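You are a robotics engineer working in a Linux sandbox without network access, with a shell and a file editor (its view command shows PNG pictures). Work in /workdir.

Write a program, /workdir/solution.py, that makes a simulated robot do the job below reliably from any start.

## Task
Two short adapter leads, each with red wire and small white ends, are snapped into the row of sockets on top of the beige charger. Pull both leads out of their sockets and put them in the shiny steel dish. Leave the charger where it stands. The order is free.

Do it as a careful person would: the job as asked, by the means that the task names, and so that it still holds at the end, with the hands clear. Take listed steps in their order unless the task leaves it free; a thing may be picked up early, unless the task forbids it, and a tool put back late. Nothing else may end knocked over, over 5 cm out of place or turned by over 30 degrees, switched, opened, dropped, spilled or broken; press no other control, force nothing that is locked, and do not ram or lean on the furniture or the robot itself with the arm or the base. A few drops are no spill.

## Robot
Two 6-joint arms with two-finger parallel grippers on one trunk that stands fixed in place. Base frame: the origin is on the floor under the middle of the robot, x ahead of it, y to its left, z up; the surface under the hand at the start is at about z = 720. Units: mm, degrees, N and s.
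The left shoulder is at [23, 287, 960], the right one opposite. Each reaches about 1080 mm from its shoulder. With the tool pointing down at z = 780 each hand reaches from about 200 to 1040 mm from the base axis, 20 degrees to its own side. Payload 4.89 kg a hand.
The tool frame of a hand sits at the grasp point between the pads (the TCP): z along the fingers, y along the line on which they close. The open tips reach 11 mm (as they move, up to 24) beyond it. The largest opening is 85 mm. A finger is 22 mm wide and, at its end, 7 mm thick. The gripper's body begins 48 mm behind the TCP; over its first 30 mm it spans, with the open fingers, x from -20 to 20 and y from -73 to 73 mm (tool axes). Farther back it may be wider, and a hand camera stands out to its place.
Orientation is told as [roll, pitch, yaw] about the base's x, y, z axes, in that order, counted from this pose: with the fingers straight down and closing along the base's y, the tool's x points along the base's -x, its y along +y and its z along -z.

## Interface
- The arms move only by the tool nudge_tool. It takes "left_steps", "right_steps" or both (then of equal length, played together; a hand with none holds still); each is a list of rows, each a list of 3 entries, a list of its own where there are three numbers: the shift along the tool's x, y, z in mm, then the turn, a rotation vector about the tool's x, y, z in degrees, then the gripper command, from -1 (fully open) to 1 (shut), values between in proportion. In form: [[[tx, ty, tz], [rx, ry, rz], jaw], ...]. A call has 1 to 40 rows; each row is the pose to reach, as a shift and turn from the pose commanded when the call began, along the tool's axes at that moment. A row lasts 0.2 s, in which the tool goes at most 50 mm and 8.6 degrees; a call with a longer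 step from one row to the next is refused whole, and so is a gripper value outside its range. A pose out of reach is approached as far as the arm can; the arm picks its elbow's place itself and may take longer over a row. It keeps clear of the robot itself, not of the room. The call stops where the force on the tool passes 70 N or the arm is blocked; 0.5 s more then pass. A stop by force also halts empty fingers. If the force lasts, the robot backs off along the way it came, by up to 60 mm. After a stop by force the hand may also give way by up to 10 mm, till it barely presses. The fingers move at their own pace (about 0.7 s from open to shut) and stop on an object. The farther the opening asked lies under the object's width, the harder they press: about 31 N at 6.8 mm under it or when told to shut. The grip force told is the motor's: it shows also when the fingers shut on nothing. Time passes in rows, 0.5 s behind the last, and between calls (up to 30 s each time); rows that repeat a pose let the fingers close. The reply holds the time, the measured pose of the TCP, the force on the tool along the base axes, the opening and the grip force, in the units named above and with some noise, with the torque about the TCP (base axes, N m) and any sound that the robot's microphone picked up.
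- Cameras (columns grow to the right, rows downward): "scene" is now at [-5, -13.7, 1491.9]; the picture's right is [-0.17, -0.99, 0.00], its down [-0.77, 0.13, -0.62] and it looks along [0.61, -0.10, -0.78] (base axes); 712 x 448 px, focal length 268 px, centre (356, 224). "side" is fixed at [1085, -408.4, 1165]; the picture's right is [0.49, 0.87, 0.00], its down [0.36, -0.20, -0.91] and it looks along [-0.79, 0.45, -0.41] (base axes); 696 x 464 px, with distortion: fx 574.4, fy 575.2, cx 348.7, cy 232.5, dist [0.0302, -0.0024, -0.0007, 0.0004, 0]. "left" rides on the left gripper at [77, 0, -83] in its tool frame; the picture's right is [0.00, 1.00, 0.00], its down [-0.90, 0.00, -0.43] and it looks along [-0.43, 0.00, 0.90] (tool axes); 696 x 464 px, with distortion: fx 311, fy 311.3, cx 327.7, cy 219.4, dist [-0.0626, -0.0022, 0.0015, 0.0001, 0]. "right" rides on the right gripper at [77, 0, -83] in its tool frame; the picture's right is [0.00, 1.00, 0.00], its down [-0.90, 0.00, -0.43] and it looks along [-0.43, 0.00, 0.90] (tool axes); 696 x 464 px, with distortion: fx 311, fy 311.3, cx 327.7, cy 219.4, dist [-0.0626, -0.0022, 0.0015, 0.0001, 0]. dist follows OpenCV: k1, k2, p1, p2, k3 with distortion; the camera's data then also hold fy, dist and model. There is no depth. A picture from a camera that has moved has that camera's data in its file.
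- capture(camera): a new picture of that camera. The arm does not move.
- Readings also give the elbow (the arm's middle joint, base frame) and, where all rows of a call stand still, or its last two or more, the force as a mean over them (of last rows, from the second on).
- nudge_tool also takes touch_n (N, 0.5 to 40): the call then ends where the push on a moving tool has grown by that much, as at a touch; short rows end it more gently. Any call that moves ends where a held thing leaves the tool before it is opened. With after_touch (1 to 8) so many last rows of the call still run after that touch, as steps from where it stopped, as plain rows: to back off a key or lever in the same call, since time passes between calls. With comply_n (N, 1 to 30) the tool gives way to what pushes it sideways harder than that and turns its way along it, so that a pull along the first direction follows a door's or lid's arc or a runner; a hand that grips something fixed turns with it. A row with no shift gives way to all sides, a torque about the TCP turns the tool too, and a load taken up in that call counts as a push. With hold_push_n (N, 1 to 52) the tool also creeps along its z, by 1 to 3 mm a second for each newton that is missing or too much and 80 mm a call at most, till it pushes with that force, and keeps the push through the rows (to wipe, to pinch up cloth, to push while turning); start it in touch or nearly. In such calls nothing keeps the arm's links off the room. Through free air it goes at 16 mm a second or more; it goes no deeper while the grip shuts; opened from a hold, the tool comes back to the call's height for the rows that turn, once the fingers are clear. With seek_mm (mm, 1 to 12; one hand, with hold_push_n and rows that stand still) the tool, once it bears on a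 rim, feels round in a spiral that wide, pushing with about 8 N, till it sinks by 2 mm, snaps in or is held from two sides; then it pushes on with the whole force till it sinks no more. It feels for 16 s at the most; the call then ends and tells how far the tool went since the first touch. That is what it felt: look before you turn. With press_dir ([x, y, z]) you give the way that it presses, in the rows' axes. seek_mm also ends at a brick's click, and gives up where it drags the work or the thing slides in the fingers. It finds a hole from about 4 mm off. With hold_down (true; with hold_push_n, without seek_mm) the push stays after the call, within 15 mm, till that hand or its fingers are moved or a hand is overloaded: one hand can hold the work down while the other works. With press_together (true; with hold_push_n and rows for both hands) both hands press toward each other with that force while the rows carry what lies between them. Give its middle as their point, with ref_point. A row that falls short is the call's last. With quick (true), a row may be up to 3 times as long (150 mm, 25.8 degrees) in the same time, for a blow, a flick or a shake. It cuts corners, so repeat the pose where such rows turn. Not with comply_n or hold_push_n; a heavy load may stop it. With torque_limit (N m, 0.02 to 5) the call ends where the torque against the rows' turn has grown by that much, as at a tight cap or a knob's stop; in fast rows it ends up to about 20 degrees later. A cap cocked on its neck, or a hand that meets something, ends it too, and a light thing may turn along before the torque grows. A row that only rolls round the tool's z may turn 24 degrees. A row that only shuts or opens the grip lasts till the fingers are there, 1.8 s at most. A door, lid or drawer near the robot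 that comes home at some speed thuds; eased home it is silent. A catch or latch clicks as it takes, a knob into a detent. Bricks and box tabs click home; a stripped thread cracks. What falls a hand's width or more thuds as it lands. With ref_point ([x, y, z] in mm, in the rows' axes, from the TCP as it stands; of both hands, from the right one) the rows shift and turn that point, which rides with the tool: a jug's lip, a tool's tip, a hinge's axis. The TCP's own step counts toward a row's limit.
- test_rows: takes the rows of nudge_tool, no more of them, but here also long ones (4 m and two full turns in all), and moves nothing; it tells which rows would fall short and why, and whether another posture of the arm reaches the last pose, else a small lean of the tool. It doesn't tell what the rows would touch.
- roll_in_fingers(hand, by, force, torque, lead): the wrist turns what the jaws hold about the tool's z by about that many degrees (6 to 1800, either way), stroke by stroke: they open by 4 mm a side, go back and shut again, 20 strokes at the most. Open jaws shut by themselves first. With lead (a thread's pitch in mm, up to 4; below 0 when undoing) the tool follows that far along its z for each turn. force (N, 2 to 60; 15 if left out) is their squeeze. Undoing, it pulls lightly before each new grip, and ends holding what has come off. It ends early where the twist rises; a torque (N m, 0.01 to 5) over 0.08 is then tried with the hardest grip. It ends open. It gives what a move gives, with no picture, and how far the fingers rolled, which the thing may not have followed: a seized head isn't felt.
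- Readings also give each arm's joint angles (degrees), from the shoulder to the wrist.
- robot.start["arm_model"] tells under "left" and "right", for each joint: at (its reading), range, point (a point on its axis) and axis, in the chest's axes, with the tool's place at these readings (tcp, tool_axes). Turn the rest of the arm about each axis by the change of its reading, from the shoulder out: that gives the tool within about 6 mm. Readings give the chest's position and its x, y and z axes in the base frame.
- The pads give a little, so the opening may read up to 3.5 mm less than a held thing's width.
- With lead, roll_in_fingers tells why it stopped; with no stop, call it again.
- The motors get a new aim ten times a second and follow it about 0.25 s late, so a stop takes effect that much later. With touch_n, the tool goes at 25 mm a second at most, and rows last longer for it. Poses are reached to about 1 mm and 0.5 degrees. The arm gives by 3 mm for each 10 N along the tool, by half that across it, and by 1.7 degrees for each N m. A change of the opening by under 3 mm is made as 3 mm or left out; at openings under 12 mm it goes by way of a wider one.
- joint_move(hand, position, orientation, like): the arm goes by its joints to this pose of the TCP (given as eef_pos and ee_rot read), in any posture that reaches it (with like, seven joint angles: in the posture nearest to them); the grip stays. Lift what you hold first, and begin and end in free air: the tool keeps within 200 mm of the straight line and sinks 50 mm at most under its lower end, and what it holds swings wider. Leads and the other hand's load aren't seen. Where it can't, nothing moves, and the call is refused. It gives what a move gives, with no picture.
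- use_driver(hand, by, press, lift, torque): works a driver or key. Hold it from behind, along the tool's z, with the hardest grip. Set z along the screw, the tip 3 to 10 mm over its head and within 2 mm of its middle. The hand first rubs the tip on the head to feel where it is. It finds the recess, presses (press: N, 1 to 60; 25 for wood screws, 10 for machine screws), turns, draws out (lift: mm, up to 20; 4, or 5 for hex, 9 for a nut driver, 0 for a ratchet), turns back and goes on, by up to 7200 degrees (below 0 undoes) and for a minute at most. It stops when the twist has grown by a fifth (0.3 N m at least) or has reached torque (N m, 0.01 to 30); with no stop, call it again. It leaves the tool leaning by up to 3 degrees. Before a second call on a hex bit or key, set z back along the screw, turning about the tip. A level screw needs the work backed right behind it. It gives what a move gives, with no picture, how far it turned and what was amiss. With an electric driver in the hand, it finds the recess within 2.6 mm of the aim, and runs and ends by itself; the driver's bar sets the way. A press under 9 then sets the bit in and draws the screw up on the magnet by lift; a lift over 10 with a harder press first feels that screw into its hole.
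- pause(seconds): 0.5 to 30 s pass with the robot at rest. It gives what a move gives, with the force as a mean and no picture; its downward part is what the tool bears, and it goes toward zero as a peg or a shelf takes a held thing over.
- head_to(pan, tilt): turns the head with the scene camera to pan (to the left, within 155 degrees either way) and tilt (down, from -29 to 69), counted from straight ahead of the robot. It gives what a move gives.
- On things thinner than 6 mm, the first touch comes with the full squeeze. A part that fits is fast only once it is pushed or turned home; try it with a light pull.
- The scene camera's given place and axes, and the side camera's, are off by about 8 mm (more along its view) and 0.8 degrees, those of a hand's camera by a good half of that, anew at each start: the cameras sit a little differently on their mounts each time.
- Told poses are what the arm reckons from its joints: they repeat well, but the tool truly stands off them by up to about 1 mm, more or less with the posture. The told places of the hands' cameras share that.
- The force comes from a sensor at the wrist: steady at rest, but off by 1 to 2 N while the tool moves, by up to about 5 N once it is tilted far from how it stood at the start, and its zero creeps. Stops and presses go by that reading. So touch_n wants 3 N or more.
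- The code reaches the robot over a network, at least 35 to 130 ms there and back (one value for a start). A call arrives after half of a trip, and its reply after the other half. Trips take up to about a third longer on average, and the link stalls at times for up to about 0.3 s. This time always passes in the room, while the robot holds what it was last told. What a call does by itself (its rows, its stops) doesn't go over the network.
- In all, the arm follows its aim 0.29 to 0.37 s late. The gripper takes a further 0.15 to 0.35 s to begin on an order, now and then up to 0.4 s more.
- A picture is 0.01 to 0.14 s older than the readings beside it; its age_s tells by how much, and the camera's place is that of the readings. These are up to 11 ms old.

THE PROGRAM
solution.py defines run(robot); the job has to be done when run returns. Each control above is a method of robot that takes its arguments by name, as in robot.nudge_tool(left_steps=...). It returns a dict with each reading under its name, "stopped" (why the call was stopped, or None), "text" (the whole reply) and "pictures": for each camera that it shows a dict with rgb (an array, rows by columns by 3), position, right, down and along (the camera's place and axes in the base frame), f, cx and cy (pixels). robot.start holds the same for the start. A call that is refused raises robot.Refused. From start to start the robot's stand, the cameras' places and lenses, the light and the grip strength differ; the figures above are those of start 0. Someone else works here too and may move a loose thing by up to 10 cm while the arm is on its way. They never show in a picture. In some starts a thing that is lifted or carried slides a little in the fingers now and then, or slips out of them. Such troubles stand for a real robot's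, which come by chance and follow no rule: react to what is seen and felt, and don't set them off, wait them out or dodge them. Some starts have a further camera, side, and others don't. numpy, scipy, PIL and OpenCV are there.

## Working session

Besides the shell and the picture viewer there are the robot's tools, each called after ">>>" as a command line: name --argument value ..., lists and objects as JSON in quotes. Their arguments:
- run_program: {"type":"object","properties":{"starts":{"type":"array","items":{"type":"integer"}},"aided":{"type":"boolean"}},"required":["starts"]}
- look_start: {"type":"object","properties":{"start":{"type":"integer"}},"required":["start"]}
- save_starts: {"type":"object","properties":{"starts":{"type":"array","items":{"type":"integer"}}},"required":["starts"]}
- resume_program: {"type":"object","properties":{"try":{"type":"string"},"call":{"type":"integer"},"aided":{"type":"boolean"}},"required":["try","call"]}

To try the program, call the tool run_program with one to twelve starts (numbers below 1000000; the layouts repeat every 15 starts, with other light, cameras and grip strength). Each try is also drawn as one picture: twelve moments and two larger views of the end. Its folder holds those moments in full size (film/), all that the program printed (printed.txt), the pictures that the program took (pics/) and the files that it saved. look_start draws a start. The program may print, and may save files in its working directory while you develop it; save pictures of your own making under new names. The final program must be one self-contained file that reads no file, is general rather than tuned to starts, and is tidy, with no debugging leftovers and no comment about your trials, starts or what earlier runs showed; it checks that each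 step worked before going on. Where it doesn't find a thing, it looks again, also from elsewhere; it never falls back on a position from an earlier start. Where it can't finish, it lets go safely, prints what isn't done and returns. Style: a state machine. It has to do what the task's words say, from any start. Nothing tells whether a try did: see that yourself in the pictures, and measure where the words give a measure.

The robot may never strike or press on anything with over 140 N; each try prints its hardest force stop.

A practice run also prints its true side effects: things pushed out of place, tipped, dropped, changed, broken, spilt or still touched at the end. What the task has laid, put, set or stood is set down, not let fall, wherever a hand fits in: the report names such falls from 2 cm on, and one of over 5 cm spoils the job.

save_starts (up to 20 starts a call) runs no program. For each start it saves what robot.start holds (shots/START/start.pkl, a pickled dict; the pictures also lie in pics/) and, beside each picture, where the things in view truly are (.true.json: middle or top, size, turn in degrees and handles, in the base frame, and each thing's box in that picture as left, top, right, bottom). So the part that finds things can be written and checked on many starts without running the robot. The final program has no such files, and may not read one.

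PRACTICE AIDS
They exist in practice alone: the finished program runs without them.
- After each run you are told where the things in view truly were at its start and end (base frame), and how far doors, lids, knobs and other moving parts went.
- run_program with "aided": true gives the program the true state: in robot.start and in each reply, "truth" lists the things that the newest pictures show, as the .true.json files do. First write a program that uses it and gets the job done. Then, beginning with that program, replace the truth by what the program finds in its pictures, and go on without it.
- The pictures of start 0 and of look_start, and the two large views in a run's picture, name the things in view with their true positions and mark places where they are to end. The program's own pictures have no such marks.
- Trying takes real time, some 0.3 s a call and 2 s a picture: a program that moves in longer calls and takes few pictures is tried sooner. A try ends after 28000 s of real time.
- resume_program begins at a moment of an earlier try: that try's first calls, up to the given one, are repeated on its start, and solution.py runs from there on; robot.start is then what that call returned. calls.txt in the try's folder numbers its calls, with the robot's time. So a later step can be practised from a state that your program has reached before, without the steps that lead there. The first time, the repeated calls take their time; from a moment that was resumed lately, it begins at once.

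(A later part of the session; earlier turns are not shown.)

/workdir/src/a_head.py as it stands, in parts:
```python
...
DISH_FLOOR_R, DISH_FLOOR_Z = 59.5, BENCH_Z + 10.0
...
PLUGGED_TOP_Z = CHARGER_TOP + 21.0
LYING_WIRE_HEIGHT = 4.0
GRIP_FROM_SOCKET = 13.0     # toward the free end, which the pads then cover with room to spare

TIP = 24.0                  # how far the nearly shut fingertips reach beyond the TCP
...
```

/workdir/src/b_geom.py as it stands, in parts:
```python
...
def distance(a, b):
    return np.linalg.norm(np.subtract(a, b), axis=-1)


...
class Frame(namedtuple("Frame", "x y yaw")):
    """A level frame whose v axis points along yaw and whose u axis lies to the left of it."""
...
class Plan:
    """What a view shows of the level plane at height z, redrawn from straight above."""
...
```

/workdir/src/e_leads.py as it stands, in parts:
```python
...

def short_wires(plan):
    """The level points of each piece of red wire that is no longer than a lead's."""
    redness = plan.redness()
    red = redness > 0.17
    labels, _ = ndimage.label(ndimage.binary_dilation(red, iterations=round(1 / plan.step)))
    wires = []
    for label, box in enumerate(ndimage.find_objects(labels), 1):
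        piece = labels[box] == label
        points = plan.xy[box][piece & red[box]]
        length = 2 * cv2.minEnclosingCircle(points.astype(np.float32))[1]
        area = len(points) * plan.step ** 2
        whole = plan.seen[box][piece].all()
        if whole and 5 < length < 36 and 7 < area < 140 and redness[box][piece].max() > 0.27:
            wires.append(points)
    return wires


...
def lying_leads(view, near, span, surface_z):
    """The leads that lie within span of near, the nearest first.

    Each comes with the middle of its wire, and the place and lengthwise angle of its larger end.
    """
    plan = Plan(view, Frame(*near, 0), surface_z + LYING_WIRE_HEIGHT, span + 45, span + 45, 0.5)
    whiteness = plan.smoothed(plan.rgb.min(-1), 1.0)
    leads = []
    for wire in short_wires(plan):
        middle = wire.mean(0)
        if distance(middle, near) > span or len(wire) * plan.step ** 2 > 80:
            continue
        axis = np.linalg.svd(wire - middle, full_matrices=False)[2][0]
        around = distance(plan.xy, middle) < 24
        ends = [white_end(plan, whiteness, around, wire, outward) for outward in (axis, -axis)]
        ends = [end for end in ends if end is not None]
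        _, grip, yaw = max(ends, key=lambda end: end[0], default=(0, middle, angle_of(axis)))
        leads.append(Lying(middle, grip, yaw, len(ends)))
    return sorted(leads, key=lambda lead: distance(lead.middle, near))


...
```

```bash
        holder = other(self.hand)
        upright, aside, _, _ = self.hold_path()
        self.holding_down = False
        self.arms.lift(holder, 25, pace=6)
        self.arms.reach(holder, *aside)
        self.arms.reach(holder, *upright)
        self.arms.park(holder)

    # ---- carrying

    def route_to_dish(self):
        """Places and heights that lead round the charger, and over the rim from the robot's side."""
        here, z = np.split(self.arms.position(self.hand), [2])
        z = float(z[0])
        gate = self.dish - [DISH_RIM_R + 50, 0]
        route = []
        if outside_charger(self.charger, np.linspace(here, gate)).min() < 25:
            u, v = self.charger.local(here)
            front = -math.copysign(CHARGER_HALF_V + 45, direction(self.charger.yaw)[0])
            end = math.copysign(CHARGER_HALF_U + 30, self.charger.local(gate)[0])
            if v / front < 0.35:
                z = max(z, (PLUGGED_TOP_Z if self.plugged else CHARGER_TOP + 2) + 5 + TIP)
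                route.append((here, z))
            route += [(self.charger.point(u, front), z), (self.charger.point(u, front), LANE_Z)]
            here, z = self.charger.point(end, front), LANE_Z
            route.append((here, z))
        if distance(np.linspace(here, gate), self.dish).min() > DISH_RIM_R + 35:
            route += [(gate, z), (gate, OVER_RIM_Z)]
        else:
            route.append((here, OVER_RIM_Z))
        return route + [(self.dish - [15, 0], OVER_RIM_Z)]

    def carry_along(self, route, yaw=0.0):
        """Take the held lead along places and heights; returns whether it is still held."""
        arms, hand = self.arms, self.hand
        for xy, z in route:
            start, target = arms.position(hand), np.r_[xy, z]
            level = distance(start[:2], xy) > 30
            axes = tool_axes(0, 0, yaw) if level and yaw is not None else None
            if distance(start, target) < 3:
                continue
            stopped = arms.nudge(hand, target, axes, pace=20 if level else 8)
            self.lost_at = arms.position(hand)[:2]
            if not arms.holds_lead(hand):
                return False
            if stopped or distance(arms.position(hand), target) > 5:
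                raise Hindered(stopped or f"the {hand} hand fell short")
        return True

    def let_go(self):
        """Lower the held lead till it touches what is under it, and open the fingers."""
        self.arms.feel_down(self.hand, BENCH_Z - 4 + TIP)
        self.arms.set_jaws(self.hand, NARROW + 4)
        self.arms.lift(self.hand, 40, pace=10)

    # ---- getting a lost lead back

    def lost(self):
        print("The lead slipped out of the fingers.")
        self.arms.set_jaws(self.hand, NARROW)
        self.vain_searches = 0
        return State.COUNT if distance(self.lost_at, self.dish) < DISH_RIM_R + 20 else State.SEARCH

    def search_places(self):
        """Where to look, and with what yaw: round the loss first, then along the whole way."""
        yaw = (0, 50, -50)[self.vain_searches % 3]
        spread = 70 + 50 * self.vain_searches
        places = [self.lost_at] + [self.lost_at + spread * direction(angle) for angle in (90, 270, 0, 180)]
        front = np.array([-90.0, 0.0])
        places += [*np.linspace(self.dish + front, self.charger.centre + front, 3), self.charger.centre]
        return [(np.clip(place, [300, -450], [850, 400]), yaw) for place in places]

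    def may_be_lost_lead(self, lead, view):
        """Whether a wire is neither in the dish, nor in a socket, nor known to be something else."""
        def seen_at(z):
            return lead.middle + view.drift(lead.middle, BENCH_Z) * (z - BENCH_Z - LYING_WIRE_HEIGHT)

        sockets = [self.charger.point(u, SOCKETS_V - 4) for u in self.plugged]
        return (distance(seen_at(DISH_RIM_Z), self.dish) > DISH_RIM_R
                and all(distance(seen_at(PLUGGED_WIRE_Z), socket) > 8 for socket in sockets)
                and all(distance(lead.middle, place) > 12 for place in self.not_leads))

    def measure_lying_lead(self):
        """The candidate seen closely from two places: a Lying and the height that it lies at."""
        sights, near = [], self.candidate
        for ahead in (0.0, CAMERA_BEHIND - 12):
            view = self.look_at(near, CLOSE_LOOK_Z + 10, ahead=ahead)
            leads = [lead for lead in lying_leads(view, near, 45, BENCH_Z) if self.may_be_lost_lead(lead, view)]
            if not leads:
                return None, None
            near = leads[0].middle
            sights.append((near, view.drift(near, BENCH_Z + LYING_WIRE_HEIGHT)))
        (first, first_drift), (second, second_drift) = sights
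        parting = first_drift - second_drift
        height = float(np.clip((second - first) @ parting / (parting @ parting), 0, 30))
        leads = lying_leads(view, second + second_drift * height, 12, BENCH_Z + height)
        on_charger = leads and outside_charger(self.charger, leads[0].middle) < 0
        if not leads or not (on_charger or leads[0].white_ends):
            return None, None
        return leads[0], CHARGER_TOP if on_charger else BENCH_Z + height

    def best_grip(self, lead, surface_z):
        """The Frame of a grip across the lead's larger end that keeps the fingers off other things."""
        along = np.linspace(-PAD_HALF_WIDTH, PAD_HALF_WIDTH, 7)
        across = np.linspace(-1, 1, 9) * (NARROW / 2 + PAD_THICKNESS)
        pads_u, pads_v = np.meshgrid(across, along)

        def cost(choice):
            turn, shift, grip = choice
            pads = grip.point(pads_u, pads_v)
            room = distance(grip.point(1.5 * pads_u, pads_v), self.dish).min() - DISH_RIM_R - 2
            if surface_z < CHARGER_TOP - 4:
                room = min(room, outside_charger(self.charger, pads).min())
            else:
                raised = [(u, KEYS_V) for u in KEYS_U] + [(u, SOCKETS_V - v) for u in self.plugged for v in (0, 8, 16)]
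                room = min(room, *(distance(pads, self.charger.point(*place)).min() - 5 for place in raised))
            repeats = sum(distance(grip.centre, old.centre) < 6 and abs(jaw_yaw(grip.yaw - old.yaw)) < 15
                          for old in self.failed_grips)
            return abs(turn) / 10 + abs(shift - 2) / 2 + 3 * max(2 - room, 0) + 4 * repeats

        choices = [(turn, shift, Frame(*(lead.grip + shift * direction(lead.yaw + turn)), jaw_yaw(lead.yaw + turn)))
                   for turn in range(-90, 90, 10) for shift in range(-12, 13, 2)]
        return min(choices, key=cost)[2]


def run(robot):
    Job(robot).run()
E
cat > dev_tail.py <<'E'


# ================= dev only
import sys, pickle, os, time, traceback
DROPS = %DROPS%
class Spy:
    def __init__(s, robot):
        s.r=robot; s.start=robot.start; s.Refused=robot.Refused; s.n=0; s.log=[]; s.job=None; s.state=None; s.last=robot.start
        s.rng=np.random.default_rng(int(abs(robot.start['left_eef_pos'][0]*10))); s.drops=DROPS
    def capture(s, camera):
        r=s.r.capture(camera=camera); s.n+=1
        T=[t for t in r.get('truth',[]) if 'size' in t and any(k in t['name'] for k in ('adapter','steel','beige'))]
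        print('  CAP',s.n,camera,[(t['name'][:5],t['centre'],t['yaw'],t['tilt']) for t in T])
        s.log.append(dict(n=s.n,cam=camera,tag=s.state,pic=r['pictures'][camera],truth=T,mounts=dict(s.job.mounts),charger=None if s.job.charger is None else tuple(s.job.charger),dish=s.job.dish))
        return r
    def head_to(s, **k): s.n+=1; return s.r.head_to(**k)
    def nudge_tool(s, **k):
        h='left' if 'left_steps' in k else 'right'; rows=k[h+'_steps']
        if s.drops and s.state in ('CARRY','PULL','SET_DOWN') and h==s.job.hand and s.job.arms.holds_lead(h) and np.linalg.norm(rows[-1][0])>5 and s.rng.random()<0.17:
            s.drops-=1; i=int(s.rng.integers(len(rows))); print('  INJECT',i,len(rows))
            s.r.nudge_tool(**{h+'_steps':rows[:i+1]+[[rows[i][0],rows[i][1],0.6]]*4}); s.n+=1
            k={h+'_steps':[[[0,0,0],[0,0,0],1]]*6}
        l=s.last=s.r.nudge_tool(**k); s.n+=1
        print(f"  {s.n} t={l['clock']} {h} {l[h+'_eef_pos']} {l[h+'_ee_rot']} F={l[h+'_ft_force']} w={l[h+'_opening']} {(l['stopped'] or '')[:70]}", *[x for x in l['text'].split('\n') if 'heard' in x])
        return l
def run(robot):
    real=sys.stdout; sys.stdout=open('out.txt','w',buffering=1)
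    spy=Spy(robot); job=spy.job=Job(spy); seq=[]
    def wrap(name,f):
        def g():
            spy.state=name; seq.append(name[:4]); print('STATE',name,job.hand,'charger',None if job.charger is None else np.round(job.charger,1).tolist(),'dish',job.dish,'plugged',job.plugged,'cand',job.candidate); return f()
        return g
    for st in State:
        if hasattr(job,st.name.lower()): setattr(job,st.name.lower(),wrap(st.name,getattr(job,st.name.lower())))
    try: job.run()
    except Exception: traceback.print_exc(file=real)
    pickle.dump(spy.log,open('log.pkl','wb')); sys.stdout=real; print(' '.join(seq), spy.last['clock']); print(open('out.txt').read().split('\n')[-2])
E
cat > mk.sh <<'E'
cat src/[a-z]_*.py > build.py
if [ "$1" = dev ]; then cat build.py > solution.py; sed "s/%DROPS%/${2:-0}/" dev_tail.py >> solution.py; fi
if [ "$1" = final ]; then cp build.py solution.py; fi
E
sh mk.sh dev 0; cat > t6.py <<'E'
import pickle,time,json,numpy as np
from build import *
from vis import logs,thing
np.set_printoptions(precision=1,suppress=True,linewidth=200)
cal=pickle.load(open('v/cal.pkl','rb'))
for s in range(20):
    d=pickle.load(open(f'shots/{s}/start.pkl','rb'))
    tr=json.load(open(f'shots/{s}/pics/000_scene.true.json'))['things']
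    c=np.array([t for t in tr if t['name'].startswith('steel')][0]['centre'][:2])
    o=[]
    for cam in d['pictures']:
        m=spot_dish(View(d['pictures'][cam]),WORK_CENTRE,WORK_SPAN); o.append((cam,None if m is None else np.round(m-c).tolist()))
    print(s,o)
for name,L in logs('0[01][0-9]*'):
    for e in L[1:]:
        if (name,e['cam']) not in cal: continue
        f,mount=cal[name,e['cam']]; v=View(e['pic'],mount)
        if e['tag']=='cal0': print(name,e['cam'],{k:round(x) for k,x in plugged_leads(v,f).items()},end=' ')
        if e['tag'] in('after','low'):
            c=np.array(thing(e,'steel')[0]['centre'][:2]); m=spot_dish(v,c,110); print(e['tag'],None if m is None else m-c,end=' ')
            if e['tag']=='after':
                p=Plan(v,Frame(*c,0),734,80,80,.5); print(len(leads_in_dish(v,m)),[len(w)/4 for w in short_wires(p)])
        if e['tag']=='stopped2':
            for l in thing(e,'adapter'): print(l['centre'],lying_leads(v,l['centre'][:2],130,720))
E
python t6.py
```

```text
0 [('scene', [-17.0, 10.0]), ('right', [-11.0, -0.0]), ('left', [-0.0, -5.0]), ('side', [-2.0, -2.0])]
1 [('scene', [-6.0, -3.0]), ('right', [-6.0, 4.0]), ('left', None), ('side', [6.0, 2.0])]
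2 [('scene', [30.0, 4.0]), ('right', [4.0, -2.0]), ('left', [-2.0, -2.0]), ('side', [11.0, -1.0])]
3 [('scene', [18.0, -6.0]), ('right', [6.0, 7.0]), ('left', [-2.0, -2.0]), ('side', [4.0, -16.0])]
4 [('scene', [-1.0, 8.0]), ('right', [2.0, 2.0]), ('left', None), ('side', None)]
5 [('scene', [-10.0, -4.0]), ('right', [-6.0, 6.0]), ('left', [2.0, 0.0]), ('side', [-6.0, 4.0])]
6 [('scene', [-2.0, -6.0]), ('right', [4.0, 2.0]), ('left', [-12.0, 4.0]), ('side', [2.0, -5.0])]
7 [('scene', [11.0, 6.0]), ('right', [0.0, -6.0]), ('left', None), ('side', [5.0, 2.0])]
8 [('scene', [23.0, 11.0]), ('right', [2.0, 5.0]), ('left', None), ('side', [-1.0, -7.0])]
9 [('scene', [-16.0, -6.0]), ('right', [5.0, -2.0]), ('left', [-4.0, -6.0]), ('side', [-2.0, -16.0])]
10 [('scene', [-12.0, 4.0]), ('right', [-4.0, -4.0]), ('left', None), ('side', [18.0, -20.0])]
11 [('scene', [12.0, 0.0]), ('right', [5.0, 3.0]), ('left', None), ('side', [8.0, -4.0])]
12 [('scene', [6.0, -6.0]), ('right', [-1.0, -1.0]), ('left', None), ('side', [6.0, 11.0])]
13 [('scene', [2.0, 23.0]), ('right', [5.0, -1.0]), ('left', None), ('side', None)]
14 [('scene', [-6.0, 8.0]), ('right', [-1.0, 6.0]), ('left', [8.0, -4.0]), ('side', [5.0, -1.0])]
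15 [('scene', [19.0, -20.0]), ('right', [-2.0, 4.0]), ('left', None), ('side', [8.0, 1.0])]
16 [('scene', [-18.0, 8.0]), ('right', [8.0, 3.0]), ('left', None), ('side', [-26.0, -28.0])]
17 [('scene', [12.0, 10.0]), ('right', [5.0, 5.0]), ('left', [-1.0, -2.0]), ('side', [-7.0, 2.0])]
18 [('scene', [18.0, 4.0]), ('right', [2.0, 12.0]), ('left', None), ('side', [4.0, -6.0])]
19 [('scene', [24.0, -6.0]), ('right', [0.0, 3.0]), ('left', None), ('side', [0.0, -3.0])]
007_start1 left {45.0: 3, -9.0: -11} low [-1.5  1.5] after [-1.5  1.5] 1 [56.75]
007_start1 right {-9.0: -12} low [-1.5  0. ] after [-1.5  0. ] 2 [68.5, 57.0]
008_start2 left {45.0: 1, -9.0: -11} low [-3.  0.] after [-1.5  1.5] 1 [44.5]
008_start2 right {-9.0: -11} low [-1.5 -1.5] after [-1.5  0. ] 2 [55.75, 47.5]
008_start3 left {45.0: 3, -9.0: -9} [396.0, 39.0, 758.0] [Lying(middle=array([428.7,  82.4]), grip=array([420.6,  91.1]), yaw=161.70417111327563, white_ends=1)]
[252.0, -51.0, 724.0] [Lying(middle=array([248.5, -50.2]), grip=array([259.9, -47.8]), yaw=10.997569318134227, white_ends=2)]
008_start4 left {45.0: 4, -9.0: -9} low [-1.5  0. ] after [-1.5  0. ] 1 [53.25]
008_start4 right {-9.0: -11} low [-1.5  0. ] after [-1.5  0. ] 2 [63.0, 53.5]
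008_start5 left {45.0: 3, -9.0: -7} low [0. 0.] after [1.5 0. ] 1 [50.5]
008_start5 right {-9.0: -10} low [0. 0.] after [0.  1.5] 1 [56.25]
008_start6 left {45.0: 4, -9.0: -11} low [0. 0.] after [ 0.  -1.5] 1 [68.25]
008_start6 right {-9.0: -11} low [0. 0.] after [-1.5  0. ] 2 [72.0, 59.0]
008_start7 left {45.0: 1, -9.0: -12} low [0. 0.] after [1.5 0. ] 1 [46.5]
008_start7 right {-9.0: -15} low [0. 0.] after [0.  1.5] 2 [68.5, 40.0]
008_start8 left {45.0: 2, -9.0: -11} low [-1.5 -1.5] after [0. 0.] 1 [40.75]
008_start8 right {-9.0: -11} low [ 0.  -1.5] after [-1.5 -1.5] 2 [30.0, 69.5]
008_start9 left {45.0: 4, -9.0: -10} [446.0, 139.0, 758.0] [Lying(middle=array([480., 128.]), grip=array([472.4, 120.6]), yaw=-150.4985326676699, white_ends=2), Lying(middle=array([426.5, 189.9]), grip=array([426. , 202.6]), yaw=107.75988956255446, white_ends=2)]
[423.0, 194.0, 723.0] [Lying(middle=array([426.5, 189.9]), grip=array([426. , 202.6]), yaw=107.75988956255446, white_ends=2), Lying(middle=array([480., 128.]), grip=array([472.4, 120.6]), yaw=-150.4985326676699, white_ends=2)]
010_start3 left {45.0: 4, -9.0: -9} low [-1.5  0. ] after [-1.5  0. ] 1 [47.25]
010_start3 right {-9.0: -11} low [-1.5  0. ] after [0. 0.] 3 [74.0, 53.25]
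010_start5 left {45.0: 3, -9.0: -10} [477.0, 97.0, 758.0] []
[580.0, -182.0, 738.0] [Lying(middle=array([ 586.2, -181.1]), grip=array([ 575.3, -184.2]), yaw=-163.07053056667016, white_ends=2)]
010_start9 left {45.0: 3, -9.0: -11} low [-3.  0.] after [-3.   1.5] 1 [56.25]
010_start9 right {-9.0: -11} [455.0, -126.0, 724.0] [Lying(middle=array([ 455.8, -120. ]), grip=array([ 444.6, -127.1]), yaw=-122.38083239807176, white_ends=2)]
[607.0, -121.0, 737.0] []
```

```bash
cd /workdir && python - <<'E'
s=open('src/e_leads.py').read()
a=s.index('def short_wires'); b=s.index('Lying = ')
s=s[:a]+'''def extent(points):
    return 2 * cv2.minEnclosingCircle(points.astype(np.float32))[1]


def short_wires(plan, longest):
    """The level points of each short, thin piece of red wire."""
    redness = plan.redness()
    labels, _ = ndimage.label(ndimage.binary_dilation(redness > 0.15, iterations=round(1 / plan.step)))
    wires = []
    for label, box in enumerate(ndimage.find_objects(labels), 1):
        piece = np.where(labels[box] == label, redness[box], 0)
        if piece.max() < 0.25 or not plan.seen[box].all() or extent(plan.xy[box][piece > 0.15]) > longest + 5:
            continue
        points = plan.xy[box][piece > 0.45 * piece.max()]
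        if 5 < extent(points) < longest and 6 < len(points) * plan.step ** 2 < 3.5 * longest:
            wires.append(points)
    return wires


def leads_in_dish(view, dish):
    """Where the leads in the dish lie; two whose wires touch are told twice."""
    plan = Plan(view, Frame(*dish, 0), DISH_FLOOR_Z + LYING_WIRE_HEIGHT, 80, 80, 0.5)
    plan.rgb[distance(plan.xy, dish) > DISH_FLOOR_R + 3] = plan.usual_grey    # the wall mirrors them
    places = []
    for wire in short_wires(plan, 2 * LONGEST_WIRE):
        places += [wire.mean(0)] * (2 if extent(wire) > LONGEST_WIRE else 1)
    return places


'''+s[b:]
s=s.replace("short_wires(plan):\n        middle","short_wires(plan, LONGEST_WIRE):\n        middle").replace(" or len(wire) * plan.step ** 2 > 80:",":")
open('src/e_leads.py','w').write(s)
s=open('src/a_head.py').read().replace("LYING_WIRE_HEIGHT = 4.0\n","LYING_WIRE_HEIGHT = 4.0\nLONGEST_WIRE = 24.0         # from end to end, as one lead's wire may show in a picture\n")
open('src/a_head.py','w').write(s)
s=open('t6.py').read().replace("[len(w)/4 for w in short_wires(p)]","[(len(w)/4,round(extent(w))) for w in short_wires(p,48)]").replace("range(20)","range(0)")
open('t6.py','w').write(s)
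E
sh mk.sh dev 0; python t6.py | cut -c1-200
```

```text
007_start1 left {45.0: 3, -9.0: -11} low [-1.5  1.5] after [-1.5  1.5] 1 [(37.25, 12)]
007_start1 right {-9.0: -12} low [-1.5  0. ] after [-1.5  0. ] 2 [(50.0, 15), (39.0, 12)]
008_start2 left {45.0: 1, -9.0: -11} low [-3.  0.] after [-1.5  1.5] 1 [(30.75, 12)]
008_start2 right {-9.0: -11} low [-1.5 -1.5] after [-1.5  0. ] 2 [(38.0, 14), (31.75, 12)]
008_start3 left {45.0: 3, -9.0: -9} [396.0, 39.0, 758.0] [Lying(middle=array([428.6,  83.2]), grip=array([420.4,  90.6]), yaw=160.83230698802535, white_ends=1)]
[252.0, -51.0, 724.0] [Lying(middle=array([248.7, -50. ]), grip=array([259.9, -47.8]), yaw=13.895304109128153, white_ends=2)]
008_start4 left {45.0: 4, -9.0: -9} low [-1.5  0. ] after [-1.5  0. ] 1 [(36.75, 12)]
008_start4 right {-9.0: -11} low [-1.5  0. ] after [-1.5  0. ] 2 [(42.75, 15), (35.5, 12)]
008_start5 left {45.0: 3, -9.0: -7} low [0. 0.] after [1.5 0. ] 1 [(34.0, 12)]
008_start5 right {-9.0: -10} low [0. 0.] after [0.  1.5] 1 [(39.0, 12)]
008_start6 left {45.0: 4, -9.0: -11} low [0. 0.] after [ 0.  -1.5] 1 [(51.25, 13)]
008_start6 right {-9.0: -11} low [0. 0.] after [-1.5  0. ] 2 [(48.5, 15), (43.5, 13)]
008_start7 left {45.0: 1, -9.0: -12} low [0. 0.] after [1.5 0. ] 1 [(34.25, 10)]
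008_start7 right {-9.0: -15} low [0. 0.] after [0.  1.5] 2 [(47.5, 15), (27.0, 10)]
008_start8 left {45.0: 2, -9.0: -11} low [-1.5 -1.5] after [0. 0.] 1 [(26.25, 10)]
008_start8 right {-9.0: -11} low [ 0.  -1.5] after [-1.5 -1.5] 2 [(20.0, 10), (48.0, 15)]
008_start9 left {45.0: 4, -9.0: -10} [446.0, 139.0, 758.0] [Lying(middle=array([480.2, 128. ]), grip=array([472.1, 121.3]), yaw=-152.28367748141375, white_ends=2), Lying(middle=array([426.4, 189.7]), 
[423.0, 194.0, 723.0] [Lying(middle=array([426.4, 189.7]), grip=array([426. , 202.6]), yaw=103.10237959721691, white_ends=2), Lying(middle=array([480.2, 128. ]), grip=array([472.1, 121.3]), yaw=-152.2
010_start3 left {45.0: 4, -9.0: -9} low [-1.5  0. ] after [-1.5  0. ] 1 [(28.25, 12)]
010_start3 right {-9.0: -11} low [-1.5  0. ] after [0. 0.] 2 [(54.25, 15), (36.0, 12)]
010_start5 left {45.0: 3, -9.0: -10} [477.0, 97.0, 758.0] []
[580.0, -182.0, 738.0] [Lying(middle=array([ 586.1, -181. ]), grip=array([ 575.3, -184.2]), yaw=-163.2034896776906, white_ends=2)]
010_start9 left {45.0: 3, -9.0: -11} low [-3.  0.] after [-3.   1.5] 1 [(35.75, 13)]
010_start9 right {-9.0: -11} [455.0, -126.0, 724.0] [Lying(middle=array([ 455.9, -119.9]), grip=array([ 444.6, -127.1]), yaw=-127.47992407179528, white_ends=2)]
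[607.0, -121.0, 737.0] []
```

>>> run_program --starts '[1,9]' --aided true

```text
start 1: the program ran to its end; ended at 214 s after 107 calls; force stops 0; side effects: none; picture: runs/011_start1/film.png
truly, at the start (base frame, mm): red adapter lead middle [446.0, 139.0, 758.0], turned -90.0 degrees; steel parts dish middle [605.0, -135.0, 741.0], turned -90.0 degrees; red adapter lead middle [446.0, 197.0, 756.0], turned -90.0 degrees; hex key middle [600.0, -280.0, 722.0], turned 0.0 degrees; cross screwdriver middle [655.0, -380.0, 735.0], turned -92.0 degrees; grey wash bowl middle [763.0, -185.0, 747.0], turned -90.0 degrees; battery box catch middle [777.0, -415.0, 799.0], turned to 0.0 degrees (shut 0.0, open 90.0); blue battery lead middle [673.0, 438.0, 728.0]; blue flight battery middle [601.0, 428.0, 733.0], turned 3.0 degrees; green battery lead middle [674.0, 366.0, 728.0]; nut driver middle [700.0, -385.0, 735.0], turned -87.0 degrees; green flight battery middle [601.0, 362.0, 733.0], turned -2.0 degrees; blue battery plug middle [737.0, 436.0, 724.0], turned -100.0 degrees; pliers middle [567.0, -432.0, 728.0], turned -85.0 degrees; green battery plug middle [737.0, 358.0, 724.0], turned -105.0 degrees; power supply plug middle [713.0, 491.0, 724.0], turned -164.0 degrees
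truly, at the end (base frame, mm): red adapter lead middle [604.0, -163.0, 737.0], turned -178.0 degrees; steel parts dish middle [605.0, -135.0, 741.0], turned -90.0 degrees; red adapter lead middle [605.0, -106.0, 737.0], turned -4.0 degrees; pliers middle [567.0, -432.0, 728.0], turned -85.0 degrees; blue flight battery middle [601.0, 428.0, 733.0], turned 3.0 degrees; green flight battery middle [601.0, 362.0, 733.0], turned -2.0 degrees; sponge middle [585.0, 550.0, 736.0]; orange flight battery middle [601.0, 298.0, 733.0], turned 1.0 degrees; mug middle [585.0, 660.0, 767.0], turned 30.0 degrees; six-port charger port two middle [456.0, 177.0, 746.0], slid to -0.0 (shut 0.0, open 0.0); blue battery lead middle [673.0, 438.0, 728.0]; purple flight battery middle [601.0, 232.0, 733.0], turned -4.0 degrees; blue lens cloth middle [558.0, -852.0, 881.0], its own corners [[457.0, -772.0, 882.0], [476.0, -948.0, 881.0], [653.0, -930.0, 882.0], [634.0, -754.0, 881.0]], 100% lying open; cross screwdriver middle [655.0, -380.0, 735.0], turned -92.0 degrees; green battery lead middle [674.0, 366.0, 728.0]; six-port charger port three middle [455.0, 159.0, 746.0], slid to -0.0 (shut 0.0, open 0.0)
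truly, parts that move: battery box catch turns from 0 (shut) to 90 (open) degrees: 0 at the start, 0 to 0 on the way, 0 at the end; power station switch turns from -18 (shut) to 18 (open) degrees: -18 at the start, -18 to -18 on the way, -18 at the end; six-port charger store key slides from 0 (shut) to 2 (open) mm: -0 at the start, -0 to -0 on the way, -0 at the end; six-port charger port three slides from 0 (shut) to 0 (open) mm: -0 at the start, -0 to -0 on the way, -0 at the end; six-port charger port five slides from 0 (shut) to 0 (open) mm: -0 at the start, -0 to -0 on the way, -0 at the end; six-port charger port two slides from 0 (shut) to 0 (open) mm: -0 at the start, -0 to -0 on the way, -0 at the end; six-port charger port six slides from 0 (shut) to 0 (open) mm: -0 at the start, -0 to -0 on the way, -0 at the end; six-port charger power inlet slides from 0 (shut) to 0 (open) mm: -0 at the start, -0 to -0 on the way, -0 at the end
SURV INSP COUN INSP STRA HOLD PULL CARR SET_ COUN INSP STRA HOLD PULL CARR SET_ COUN BACK 214.2
Both leads lie in the steel dish.

start 9: the program ran to its end; ended at 204 s after 112 calls; force stops 0; side effects: none; picture: runs/011_start9/film.png
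truly, at the start (base frame, mm): red adapter lead middle [446.0, 139.0, 758.0], turned -90.0 degrees; steel parts dish middle [605.0, -135.0, 741.0], turned -90.0 degrees; red adapter lead middle [446.0, 197.0, 756.0], turned -90.0 degrees; six-port charger charge key middle [485.0, 192.0, 746.0], slid to -0.0 (shut 0.0, open 2.0); purple flight battery middle [601.0, 232.0, 733.0], turned -4.0 degrees; orange flight battery middle [601.0, 298.0, 733.0], turned 1.0 degrees; six-port charger store key middle [485.0, 172.0, 746.0], slid to -0.0 (shut 0.0, open 2.0); six-port charger port two middle [455.0, 177.0, 746.0], slid to -0.0 (shut 0.0, open 0.0); six-port charger port three middle [455.0, 159.0, 746.0], slid to -0.0 (shut 0.0, open 0.0); green flight battery middle [601.0, 363.0, 733.0], turned -2.0 degrees; beige six-port charger middle [470.0, 150.0, 733.0], turned -90.0 degrees; six-port charger port five middle [455.0, 123.0, 746.0], slid to -0.0 (shut 0.0, open 0.0); purple battery lead middle [681.0, 233.0, 728.0]; orange battery lead middle [681.0, 306.0, 728.0]; six-port charger port six middle [455.0, 105.0, 746.0], slid to -0.0 (shut 0.0, open 0.0); blue flight battery middle [601.0, 429.0, 733.0], turned 3.0 degrees
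truly, at the end (base frame, mm): red adapter lead middle [605.0, -163.0, 737.0], turned 179.0 degrees; steel parts dish middle [605.0, -135.0, 741.0], turned -90.0 degrees; red adapter lead middle [604.0, -107.0, 737.0], turned -4.0 degrees; pliers middle [567.0, -432.0, 728.0], turned -85.0 degrees; blue flight battery middle [601.0, 429.0, 733.0], turned 3.0 degrees; green flight battery middle [601.0, 363.0, 733.0], turned -2.0 degrees; sponge middle [585.0, 550.0, 736.0]; orange flight battery middle [601.0, 298.0, 733.0], turned 1.0 degrees; six-port charger charge key middle [485.0, 192.0, 746.0], slid to -0.0 (shut 0.0, open 2.0); mug middle [585.0, 660.0, 767.0], turned 30.0 degrees; blue battery lead middle [673.0, 439.0, 728.0]; six-port charger store key middle [485.0, 172.0, 746.0], slid to -0.0 (shut 0.0, open 2.0); purple flight battery middle [601.0, 232.0, 733.0], turned -4.0 degrees; cross screwdriver middle [655.0, -380.0, 735.0], turned -92.0 degrees; blue lens cloth middle [558.0, -852.0, 881.0], its own corners [[458.0, -772.0, 882.0], [477.0, -948.0, 881.0], [653.0, -930.0, 882.0], [634.0, -754.0, 881.0]], 100% lying open; green battery lead middle [674.0, 366.0, 728.0]
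truly, parts that move: six-port charger charge key slides from 0 (shut) to 2 (open) mm: -0 at the start, -0 to -0 on the way, -0 at the end; six-port charger store key slides from 0 (shut) to 2 (open) mm: -0 at the start, -0 to -0 on the way, -0 at the end; six-port charger port two slides from 0 (shut) to 0 (open) mm: -0 at the start, -0 to -0 on the way, -0 at the end; six-port charger port three slides from 0 (shut) to 0 (open) mm: -0 at the start, -0 to -0 on the way, -0 at the end; six-port charger port five slides from 0 (shut) to 0 (open) mm: -0 at the start, -0 to -0 on the way, -0 at the end; six-port charger port six slides from 0 (shut) to 0 (open) mm: -0 at the start, -0 to -0 on the way, -0 at the end; six-port charger power inlet slides from 0 (shut) to 0 (open) mm: -0 at the start, -0 to -0 on the way, -0 at the end; kitchen scale tare button slides from 0 (shut) to 2 (open) mm: -0 at the start, -0 to -0 on the way, -0 at the end
SURV INSP COUN INSP STRA HOLD PULL CARR SET_ COUN INSP STRA HOLD PULL CARR SET_ COUN BACK 203.6
Both leads lie in the steel dish.
```

```bash
cd /workdir && cut -c1-210 runs/011_start9/out.txt | head -75
```

```text
STATE SURVEY left charger None dish None plugged None cand None
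  CAP 1 scene [('red a', [446.0, 139.0, 758.0], -90.0, 0), ('steel', [605.0, -135.0, 741.0], -90.0, 0), ('red a', [446.0, 197.0, 756.0], -90.0, 0), ('beige', [470.0, 150.0, 733.0], -90.0, 0)]
STATE INSPECT left charger [452.0, 142.0, 0.0] dish [ 589.  -142.5] plugged None cand None
  2 t=5.5 right [449.2, -520.2, 1000.3] [0.1, 0.0, 0.0] F=[0.3, -0.1, 0.3] w=85.1 
  3 t=7.4 left [477.1, 142.3, 900.3] [0.0, 0.0, 0.0] F=[-0.2, 0.4, 0.1] w=85.1 
  CAP 4 left [('red a', [446.0, 139.0, 758.0], -90.0, 0), ('steel', [605.0, -135.0, 741.0], -90.0, 0), ('red a', [446.0, 197.0, 756.0], -90.0, 0), ('beige', [470.0, 150.0, 733.0], -90.0, 0)]
  5 t=10.9 left [484.2, 129.7, 814.5] [0.1, 0.1, -50.1] F=[-0.1, -0.1, 0.5] w=85.1 
  CAP 6 left [('red a', [446.0, 139.0, 758.0], -90.0, 0), ('steel', [605.0, -135.0, 741.0], -90.0, 0), ('red a', [446.0, 197.0, 756.0], -90.0, 0), ('beige', [470.0, 150.0, 733.0], -90.0, 0)]
  7 t=15.7 left [485.3, 168.6, 814.9] [-0.1, 0.0, 50.1] F=[0.0, -0.3, 0.0] w=85.1 
  CAP 8 left [('red a', [446.0, 139.0, 758.0], -90.0, 0), ('steel', [605.0, -135.0, 741.0], -90.0, 0), ('red a', [446.0, 197.0, 756.0], -90.0, 0), ('beige', [470.0, 150.0, 733.0], -90.0, 0)]
  9 t=19.0 left [493.4, 150.4, 815.0] [0.0, 0.0, 0.2] F=[-0.5, -0.1, 0.2] w=85.1 
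  CAP 10 left [('red a', [446.0, 139.0, 758.0], -90.0, 0), ('steel', [605.0, -135.0, 741.0], -90.0, 0), ('red a', [446.0, 197.0, 756.0], -90.0, 0), ('beige', [470.0, 150.0, 733.0], -90.0, 0)]
  11 t=21.0 left [494.8, 151.3, 814.9] [0.0, 0.0, 0.2] F=[-0.1, -0.3, 0.4] w=85.1 
  CAP 12 left [('red a', [446.0, 139.0, 758.0], -90.0, 0), ('steel', [605.0, -135.0, 741.0], -90.0, 0), ('red a', [446.0, 197.0, 756.0], -90.0, 0), ('beige', [470.0, 150.0, 733.0], -90.0, 0)]
STATE COUNT left charger [469.0, 150.2, 0.1] dish [ 589.  -142.5] plugged [45.0, -9.0] cand None
  13 t=23.5 left [494.9, 151.4, 900.5] [0.0, 0.0, 0.2] F=[-0.3, 0.0, -0.3] w=85.1 
  14 t=26.4 left [607.4, -143.6, 900.3] [0.0, 0.0, -0.2] F=[-0.5, 0.3, 0.4] w=85.1 
  15 t=27.7 left [609.5, -141.9, 845.1] [-0.1, 0.0, -0.2] F=[-0.5, 0.0, 0.9] w=85.1 
  CAP 16 left [('red a', [446.0, 139.0, 758.0], -90.0, 0), ('steel', [605.0, -135.0, 741.0], -90.0, 0), ('red a', [446.0, 197.0, 756.0], -90.0, 0)]
  17 t=29.3 left [609.4, -141.9, 899.8] [-0.1, 0.0, -0.2] F=[-0.3, -0.1, 0.0] w=85.1 
  18 t=30.4 left [623.7, -135.2, 930.6] [0.0, 0.0, 0.3] F=[-0.2, -0.5, 0.3] w=85.1 
  CAP 19 left [('red a', [446.0, 139.0, 758.0], -90.0, 0), ('steel', [605.0, -135.0, 741.0], -90.0, 0), ('red a', [446.0, 197.0, 756.0], -90.0, 0)]
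  20 t=32.2 left [624.5, -133.3, 844.5] [0.0, 0.1, -0.2] F=[0.0, 0.3, 0.6] w=85.1 
  CAP 21 left [('red a', [446.0, 139.0, 758.0], -90.0, 0), ('steel', [605.0, -135.0, 741.0], -90.0, 0), ('red a', [446.0, 197.0, 756.0], -90.0, 0)]
0 in the dish, 2 still plugged in.
STATE INSPECT left charger [469.0, 150.2, 0.1] dish [ 604. -135.] plugged [45.0, -9.0] cand None
  22 t=33.7 left [624.5, -133.5, 899.8] [0.0, 0.1, -0.2] F=[-0.1, 0.2, -0.7] w=85.1 
  23 t=36.5 left [493.2, 150.2, 899.7] [0.0, 0.1, 0.0] F=[-0.2, -0.4, 0.2] w=85.1 
  24 t=38.0 left [494.4, 149.8, 815.4] [-0.1, 0.0, 0.3] F=[-0.1, -0.2, 0.1] w=85.1 
  CAP 25 left [('red a', [446.0, 139.0, 758.0], -90.0, 0), ('steel', [605.0, -135.0, 741.0], -90.0, 0), ('red a', [446.0, 197.0, 756.0], -90.0, 0), ('beige', [470.0, 150.0, 733.0], -90.0, 0)]
STATE STRADDLE left charger [469.0, 150.2, -0.0] dish [ 604. -135.] plugged [45.0, -9.0] cand None
  26 t=40.3 left [493.6, 194.7, 815.1] [0.1, -0.2, -0.1] F=[0.0, 0.1, 0.3] w=85.1 
  CAP 27 left [('red a', [446.0, 139.0, 758.0], -90.0, 0), ('steel', [605.0, -135.0, 741.0], -90.0, 0), ('red a', [446.0, 197.0, 756.0], -90.0, 0), ('beige', [470.0, 150.0, 733.0], -90.0, 0)]
  28 t=43.0 left [441.8, 198.3, 799.5] [0.2, 0.2, -8.1] F=[0.1, 0.0, 0.3] w=21.7 
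  29 t=44.9 left [441.8, 198.4, 799.5] [0.2, 0.2, -8.1] F=[0.2, -0.4, 0.1] w=21.7 
  CAP 30 left [('red a', [446.0, 139.0, 758.0], -90.0, 0), ('steel', [605.0, -135.0, 741.0], -90.0, 0), ('red a', [446.0, 197.0, 756.0], -90.0, 0), ('beige', [470.0, 150.0, 733.0], -90.0, 0)]
  31 t=46.5 left [441.4, 197.3, 775.5] [-0.4, -0.1, -8.1] F=[-0.3, 0.2, 0.2] w=21.7 
  32 t=48.7 left [441.4, 197.1, 770.2] [-0.3, -0.1, -8.1] F=[0.1, 0.1, 0.8] w=21.7 stopped in row 8 (left hand): the force on the tool changed by as much
  33 t=49.8 left [441.3, 197.1, 772.1] [-0.4, -0.1, -8.1] F=[-0.1, -0.1, 0.0] w=21.7 
STATE HOLD left charger [469.1, 150.8, 0.1] dish [ 604. -135.] plugged [45.0, -9.0] cand None
  34 t=53.5 right [475.4, -46.6, 875.9] [-0.2, 0.2, -89.7] F=[-0.4, -1.2, 0.5] w=0.0 
  35 t=56.0 right [475.6, 58.8, 822.9] [0.7, 54.8, -89.5] F=[0.4, -0.6, -0.1] w=0.0 
  36 t=57.9 right [475.3, 139.1, 778.4] [-0.3, 54.9, -90.2] F=[0.9, -0.8, -0.6] w=0.0 
  37 t=61.1 right [475.3, 139.1, 769.0] [-0.3, 54.9, -90.2] F=[0.7, -0.7, 0.6] w=0.0 stopped in row 13 (right hand): the force on the tool changed by as mu
  38 t=63.0 right [475.1, 138.6, 768.5] [0.4, 56.1, -89.5] F=[-2.4, 0.0, 27.1] w=0.0 
STATE PULL left charger [469.1, 150.8, 0.1] dish [ 604. -135.] plugged [45.0, -9.0] cand None
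  39 t=65.5 left [440.9, 197.4, 772.7] [-0.3, -0.2, -8.1] F=[0.0, 2.0, 0.3] w=6.8 
  40 t=69.4 left [441.0, 197.0, 786.4] [-0.3, -0.2, -8.1] F=[-0.4, -0.1, 0.2] w=6.8  heard: pop
  41 t=70.9 left [395.3, 197.8, 786.6] [-0.3, -0.2, -8.0] F=[0.2, -0.1, 0.0] w=6.8 
  42 t=72.4 left [395.1, 196.8, 767.5] [-0.3, -0.2, -8.1] F=[-0.1, -0.2, 0.7] w=6.8 
  43 t=74.3 right [475.5, 139.6, 783.7] [-0.3, 54.9, -90.2] F=[0.5, -0.7, -0.5] w=0.0 
  44 t=75.8 right [475.3, 59.9, 822.5] [0.0, 55.0, -89.6] F=[1.2, 0.0, -0.8] w=0.0 
  45 t=78.3 right [475.5, -47.6, 876.4] [0.1, 0.2, -90.1] F=[-0.1, -0.3, 0.5] w=0.0 
  46 t=79.4 right [475.5, -47.9, 899.2] [0.0, 0.1, -90.1] F=[-0.3, -0.6, 0.4] w=0.0 
  47 t=83.1 right [449.9, -520.2, 1000.7] [0.0, 0.0, -0.1] F=[-0.6, -0.7, 0.0] w=84.7 
STATE CARRY left charger [469.1, 150.8, 0.1] dish [ 604. -135.] plugged [-9.0] cand None
  CAP 48 scene [('red a', [446.0, 139.0, 758.0], -90.0, 0), ('steel', [605.0, -135.0, 741.0], -90.0, 0), ('red a', [400.0, 197.0, 751.0], -89.0, 0), ('beige', [470.0, 150.0, 733.0], -90.0, 0)]
  49 t=85.7 left [395.3, 61.5, 767.9] [-0.1, 0.3, 0.1] F=[-0.8, 0.2, 0.0] w=6.8 
  50 t=88.8 left [480.5, -135.5, 767.8] [-0.1, -0.1, 0.0] F=[-0.4, 0.2, 0.3] w=6.8 
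  51 t=90.5 left [480.9, -134.5, 794.9] [-0.1, -0.1, 0.1] F=[0.1, -0.1, -0.2] w=6.8 
  52 t=92.7 left [588.7, -135.2, 793.8] [-0.1, -0.1, 0.1] F=[-0.8, -0.5, 0.0] w=6.8 
STATE SET_DOWN left charger [469.1, 150.8, 0.1] dish [ 604. -135.] plugged [-9.0] cand None
  CAP 53 left [('red a', [446.0, 139.0, 758.0], -90.0, 0), ('steel', [605.0, -135.0, 741.0], -90.0, 0), ('red a', [594.0, -135.0, 777.0], -81.0, 0), ('beige', [470.0, 150.0, 733.0], -90.0, 0)]
  54 t=94.7 left [603.0, -111.2, 794.1] [0.3, -0.2, 0.1] F=[-0.4, -0.4, -0.1] w=6.8 
  55 t=96.4 left [603.0, -111.4, 767.9] [0.3, -0.2, 0.0] F=[-0.2, -0.1, 0.5] w=6.8 
  56 t=99.4 left [602.7, -111.2, 759.1] [0.3, -0.2, 0.0] F=[-0.3, -0.1, 1.3] w=6.8 stopped in row 12 (left hand): the force on the tool changed by as muc
  57 t=101.7 left [602.7, -111.2, 759.1] [0.3, -0.2, 0.0] F=[-0.1, 0.1, 0.5] w=25.8 
  58 t=103.4 left [602.7, -111.1, 798.4] [0.3, -0.2, 0.0] F=[-0.2, -0.2, -0.3] w=25.8 
STATE COUNT left charger [469.1, 150.8, 0.1] dish [ 602.5 -135. ] plugged [-9.0] cand None
  59 t=104.7 left [602.2, -110.9, 845.4] [0.3, -0.2, 0.0] F=[-0.3, 0.1, 0.0] w=25.8 
  60 t=106.5 left [622.6, -135.2, 844.8] [0.0, 0.1, 0.1] F=[-0.2, 0.3, 0.4] w=85.1 
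  CAP 61 left [('red a', [446.0, 139.0, 758.0], -90.0, 0), ('steel', [605.0, -135.0, 741.0], -90.0, 0), ('red a', [604.0, -107.0, 737.0], -4.0, 84)]
1 in the dish, 1 still plugged in.
STATE INSPECT right charger [469.1, 150.8, 0.1] dish [ 604.  -133.5] plugged [-9.0] cand None
  62 t=108.1 left [622.6, -135.2, 900.6] [0.0, 0.1, 0.1] F=[-0.2, 0.2, -0.5] w=85.1 
```

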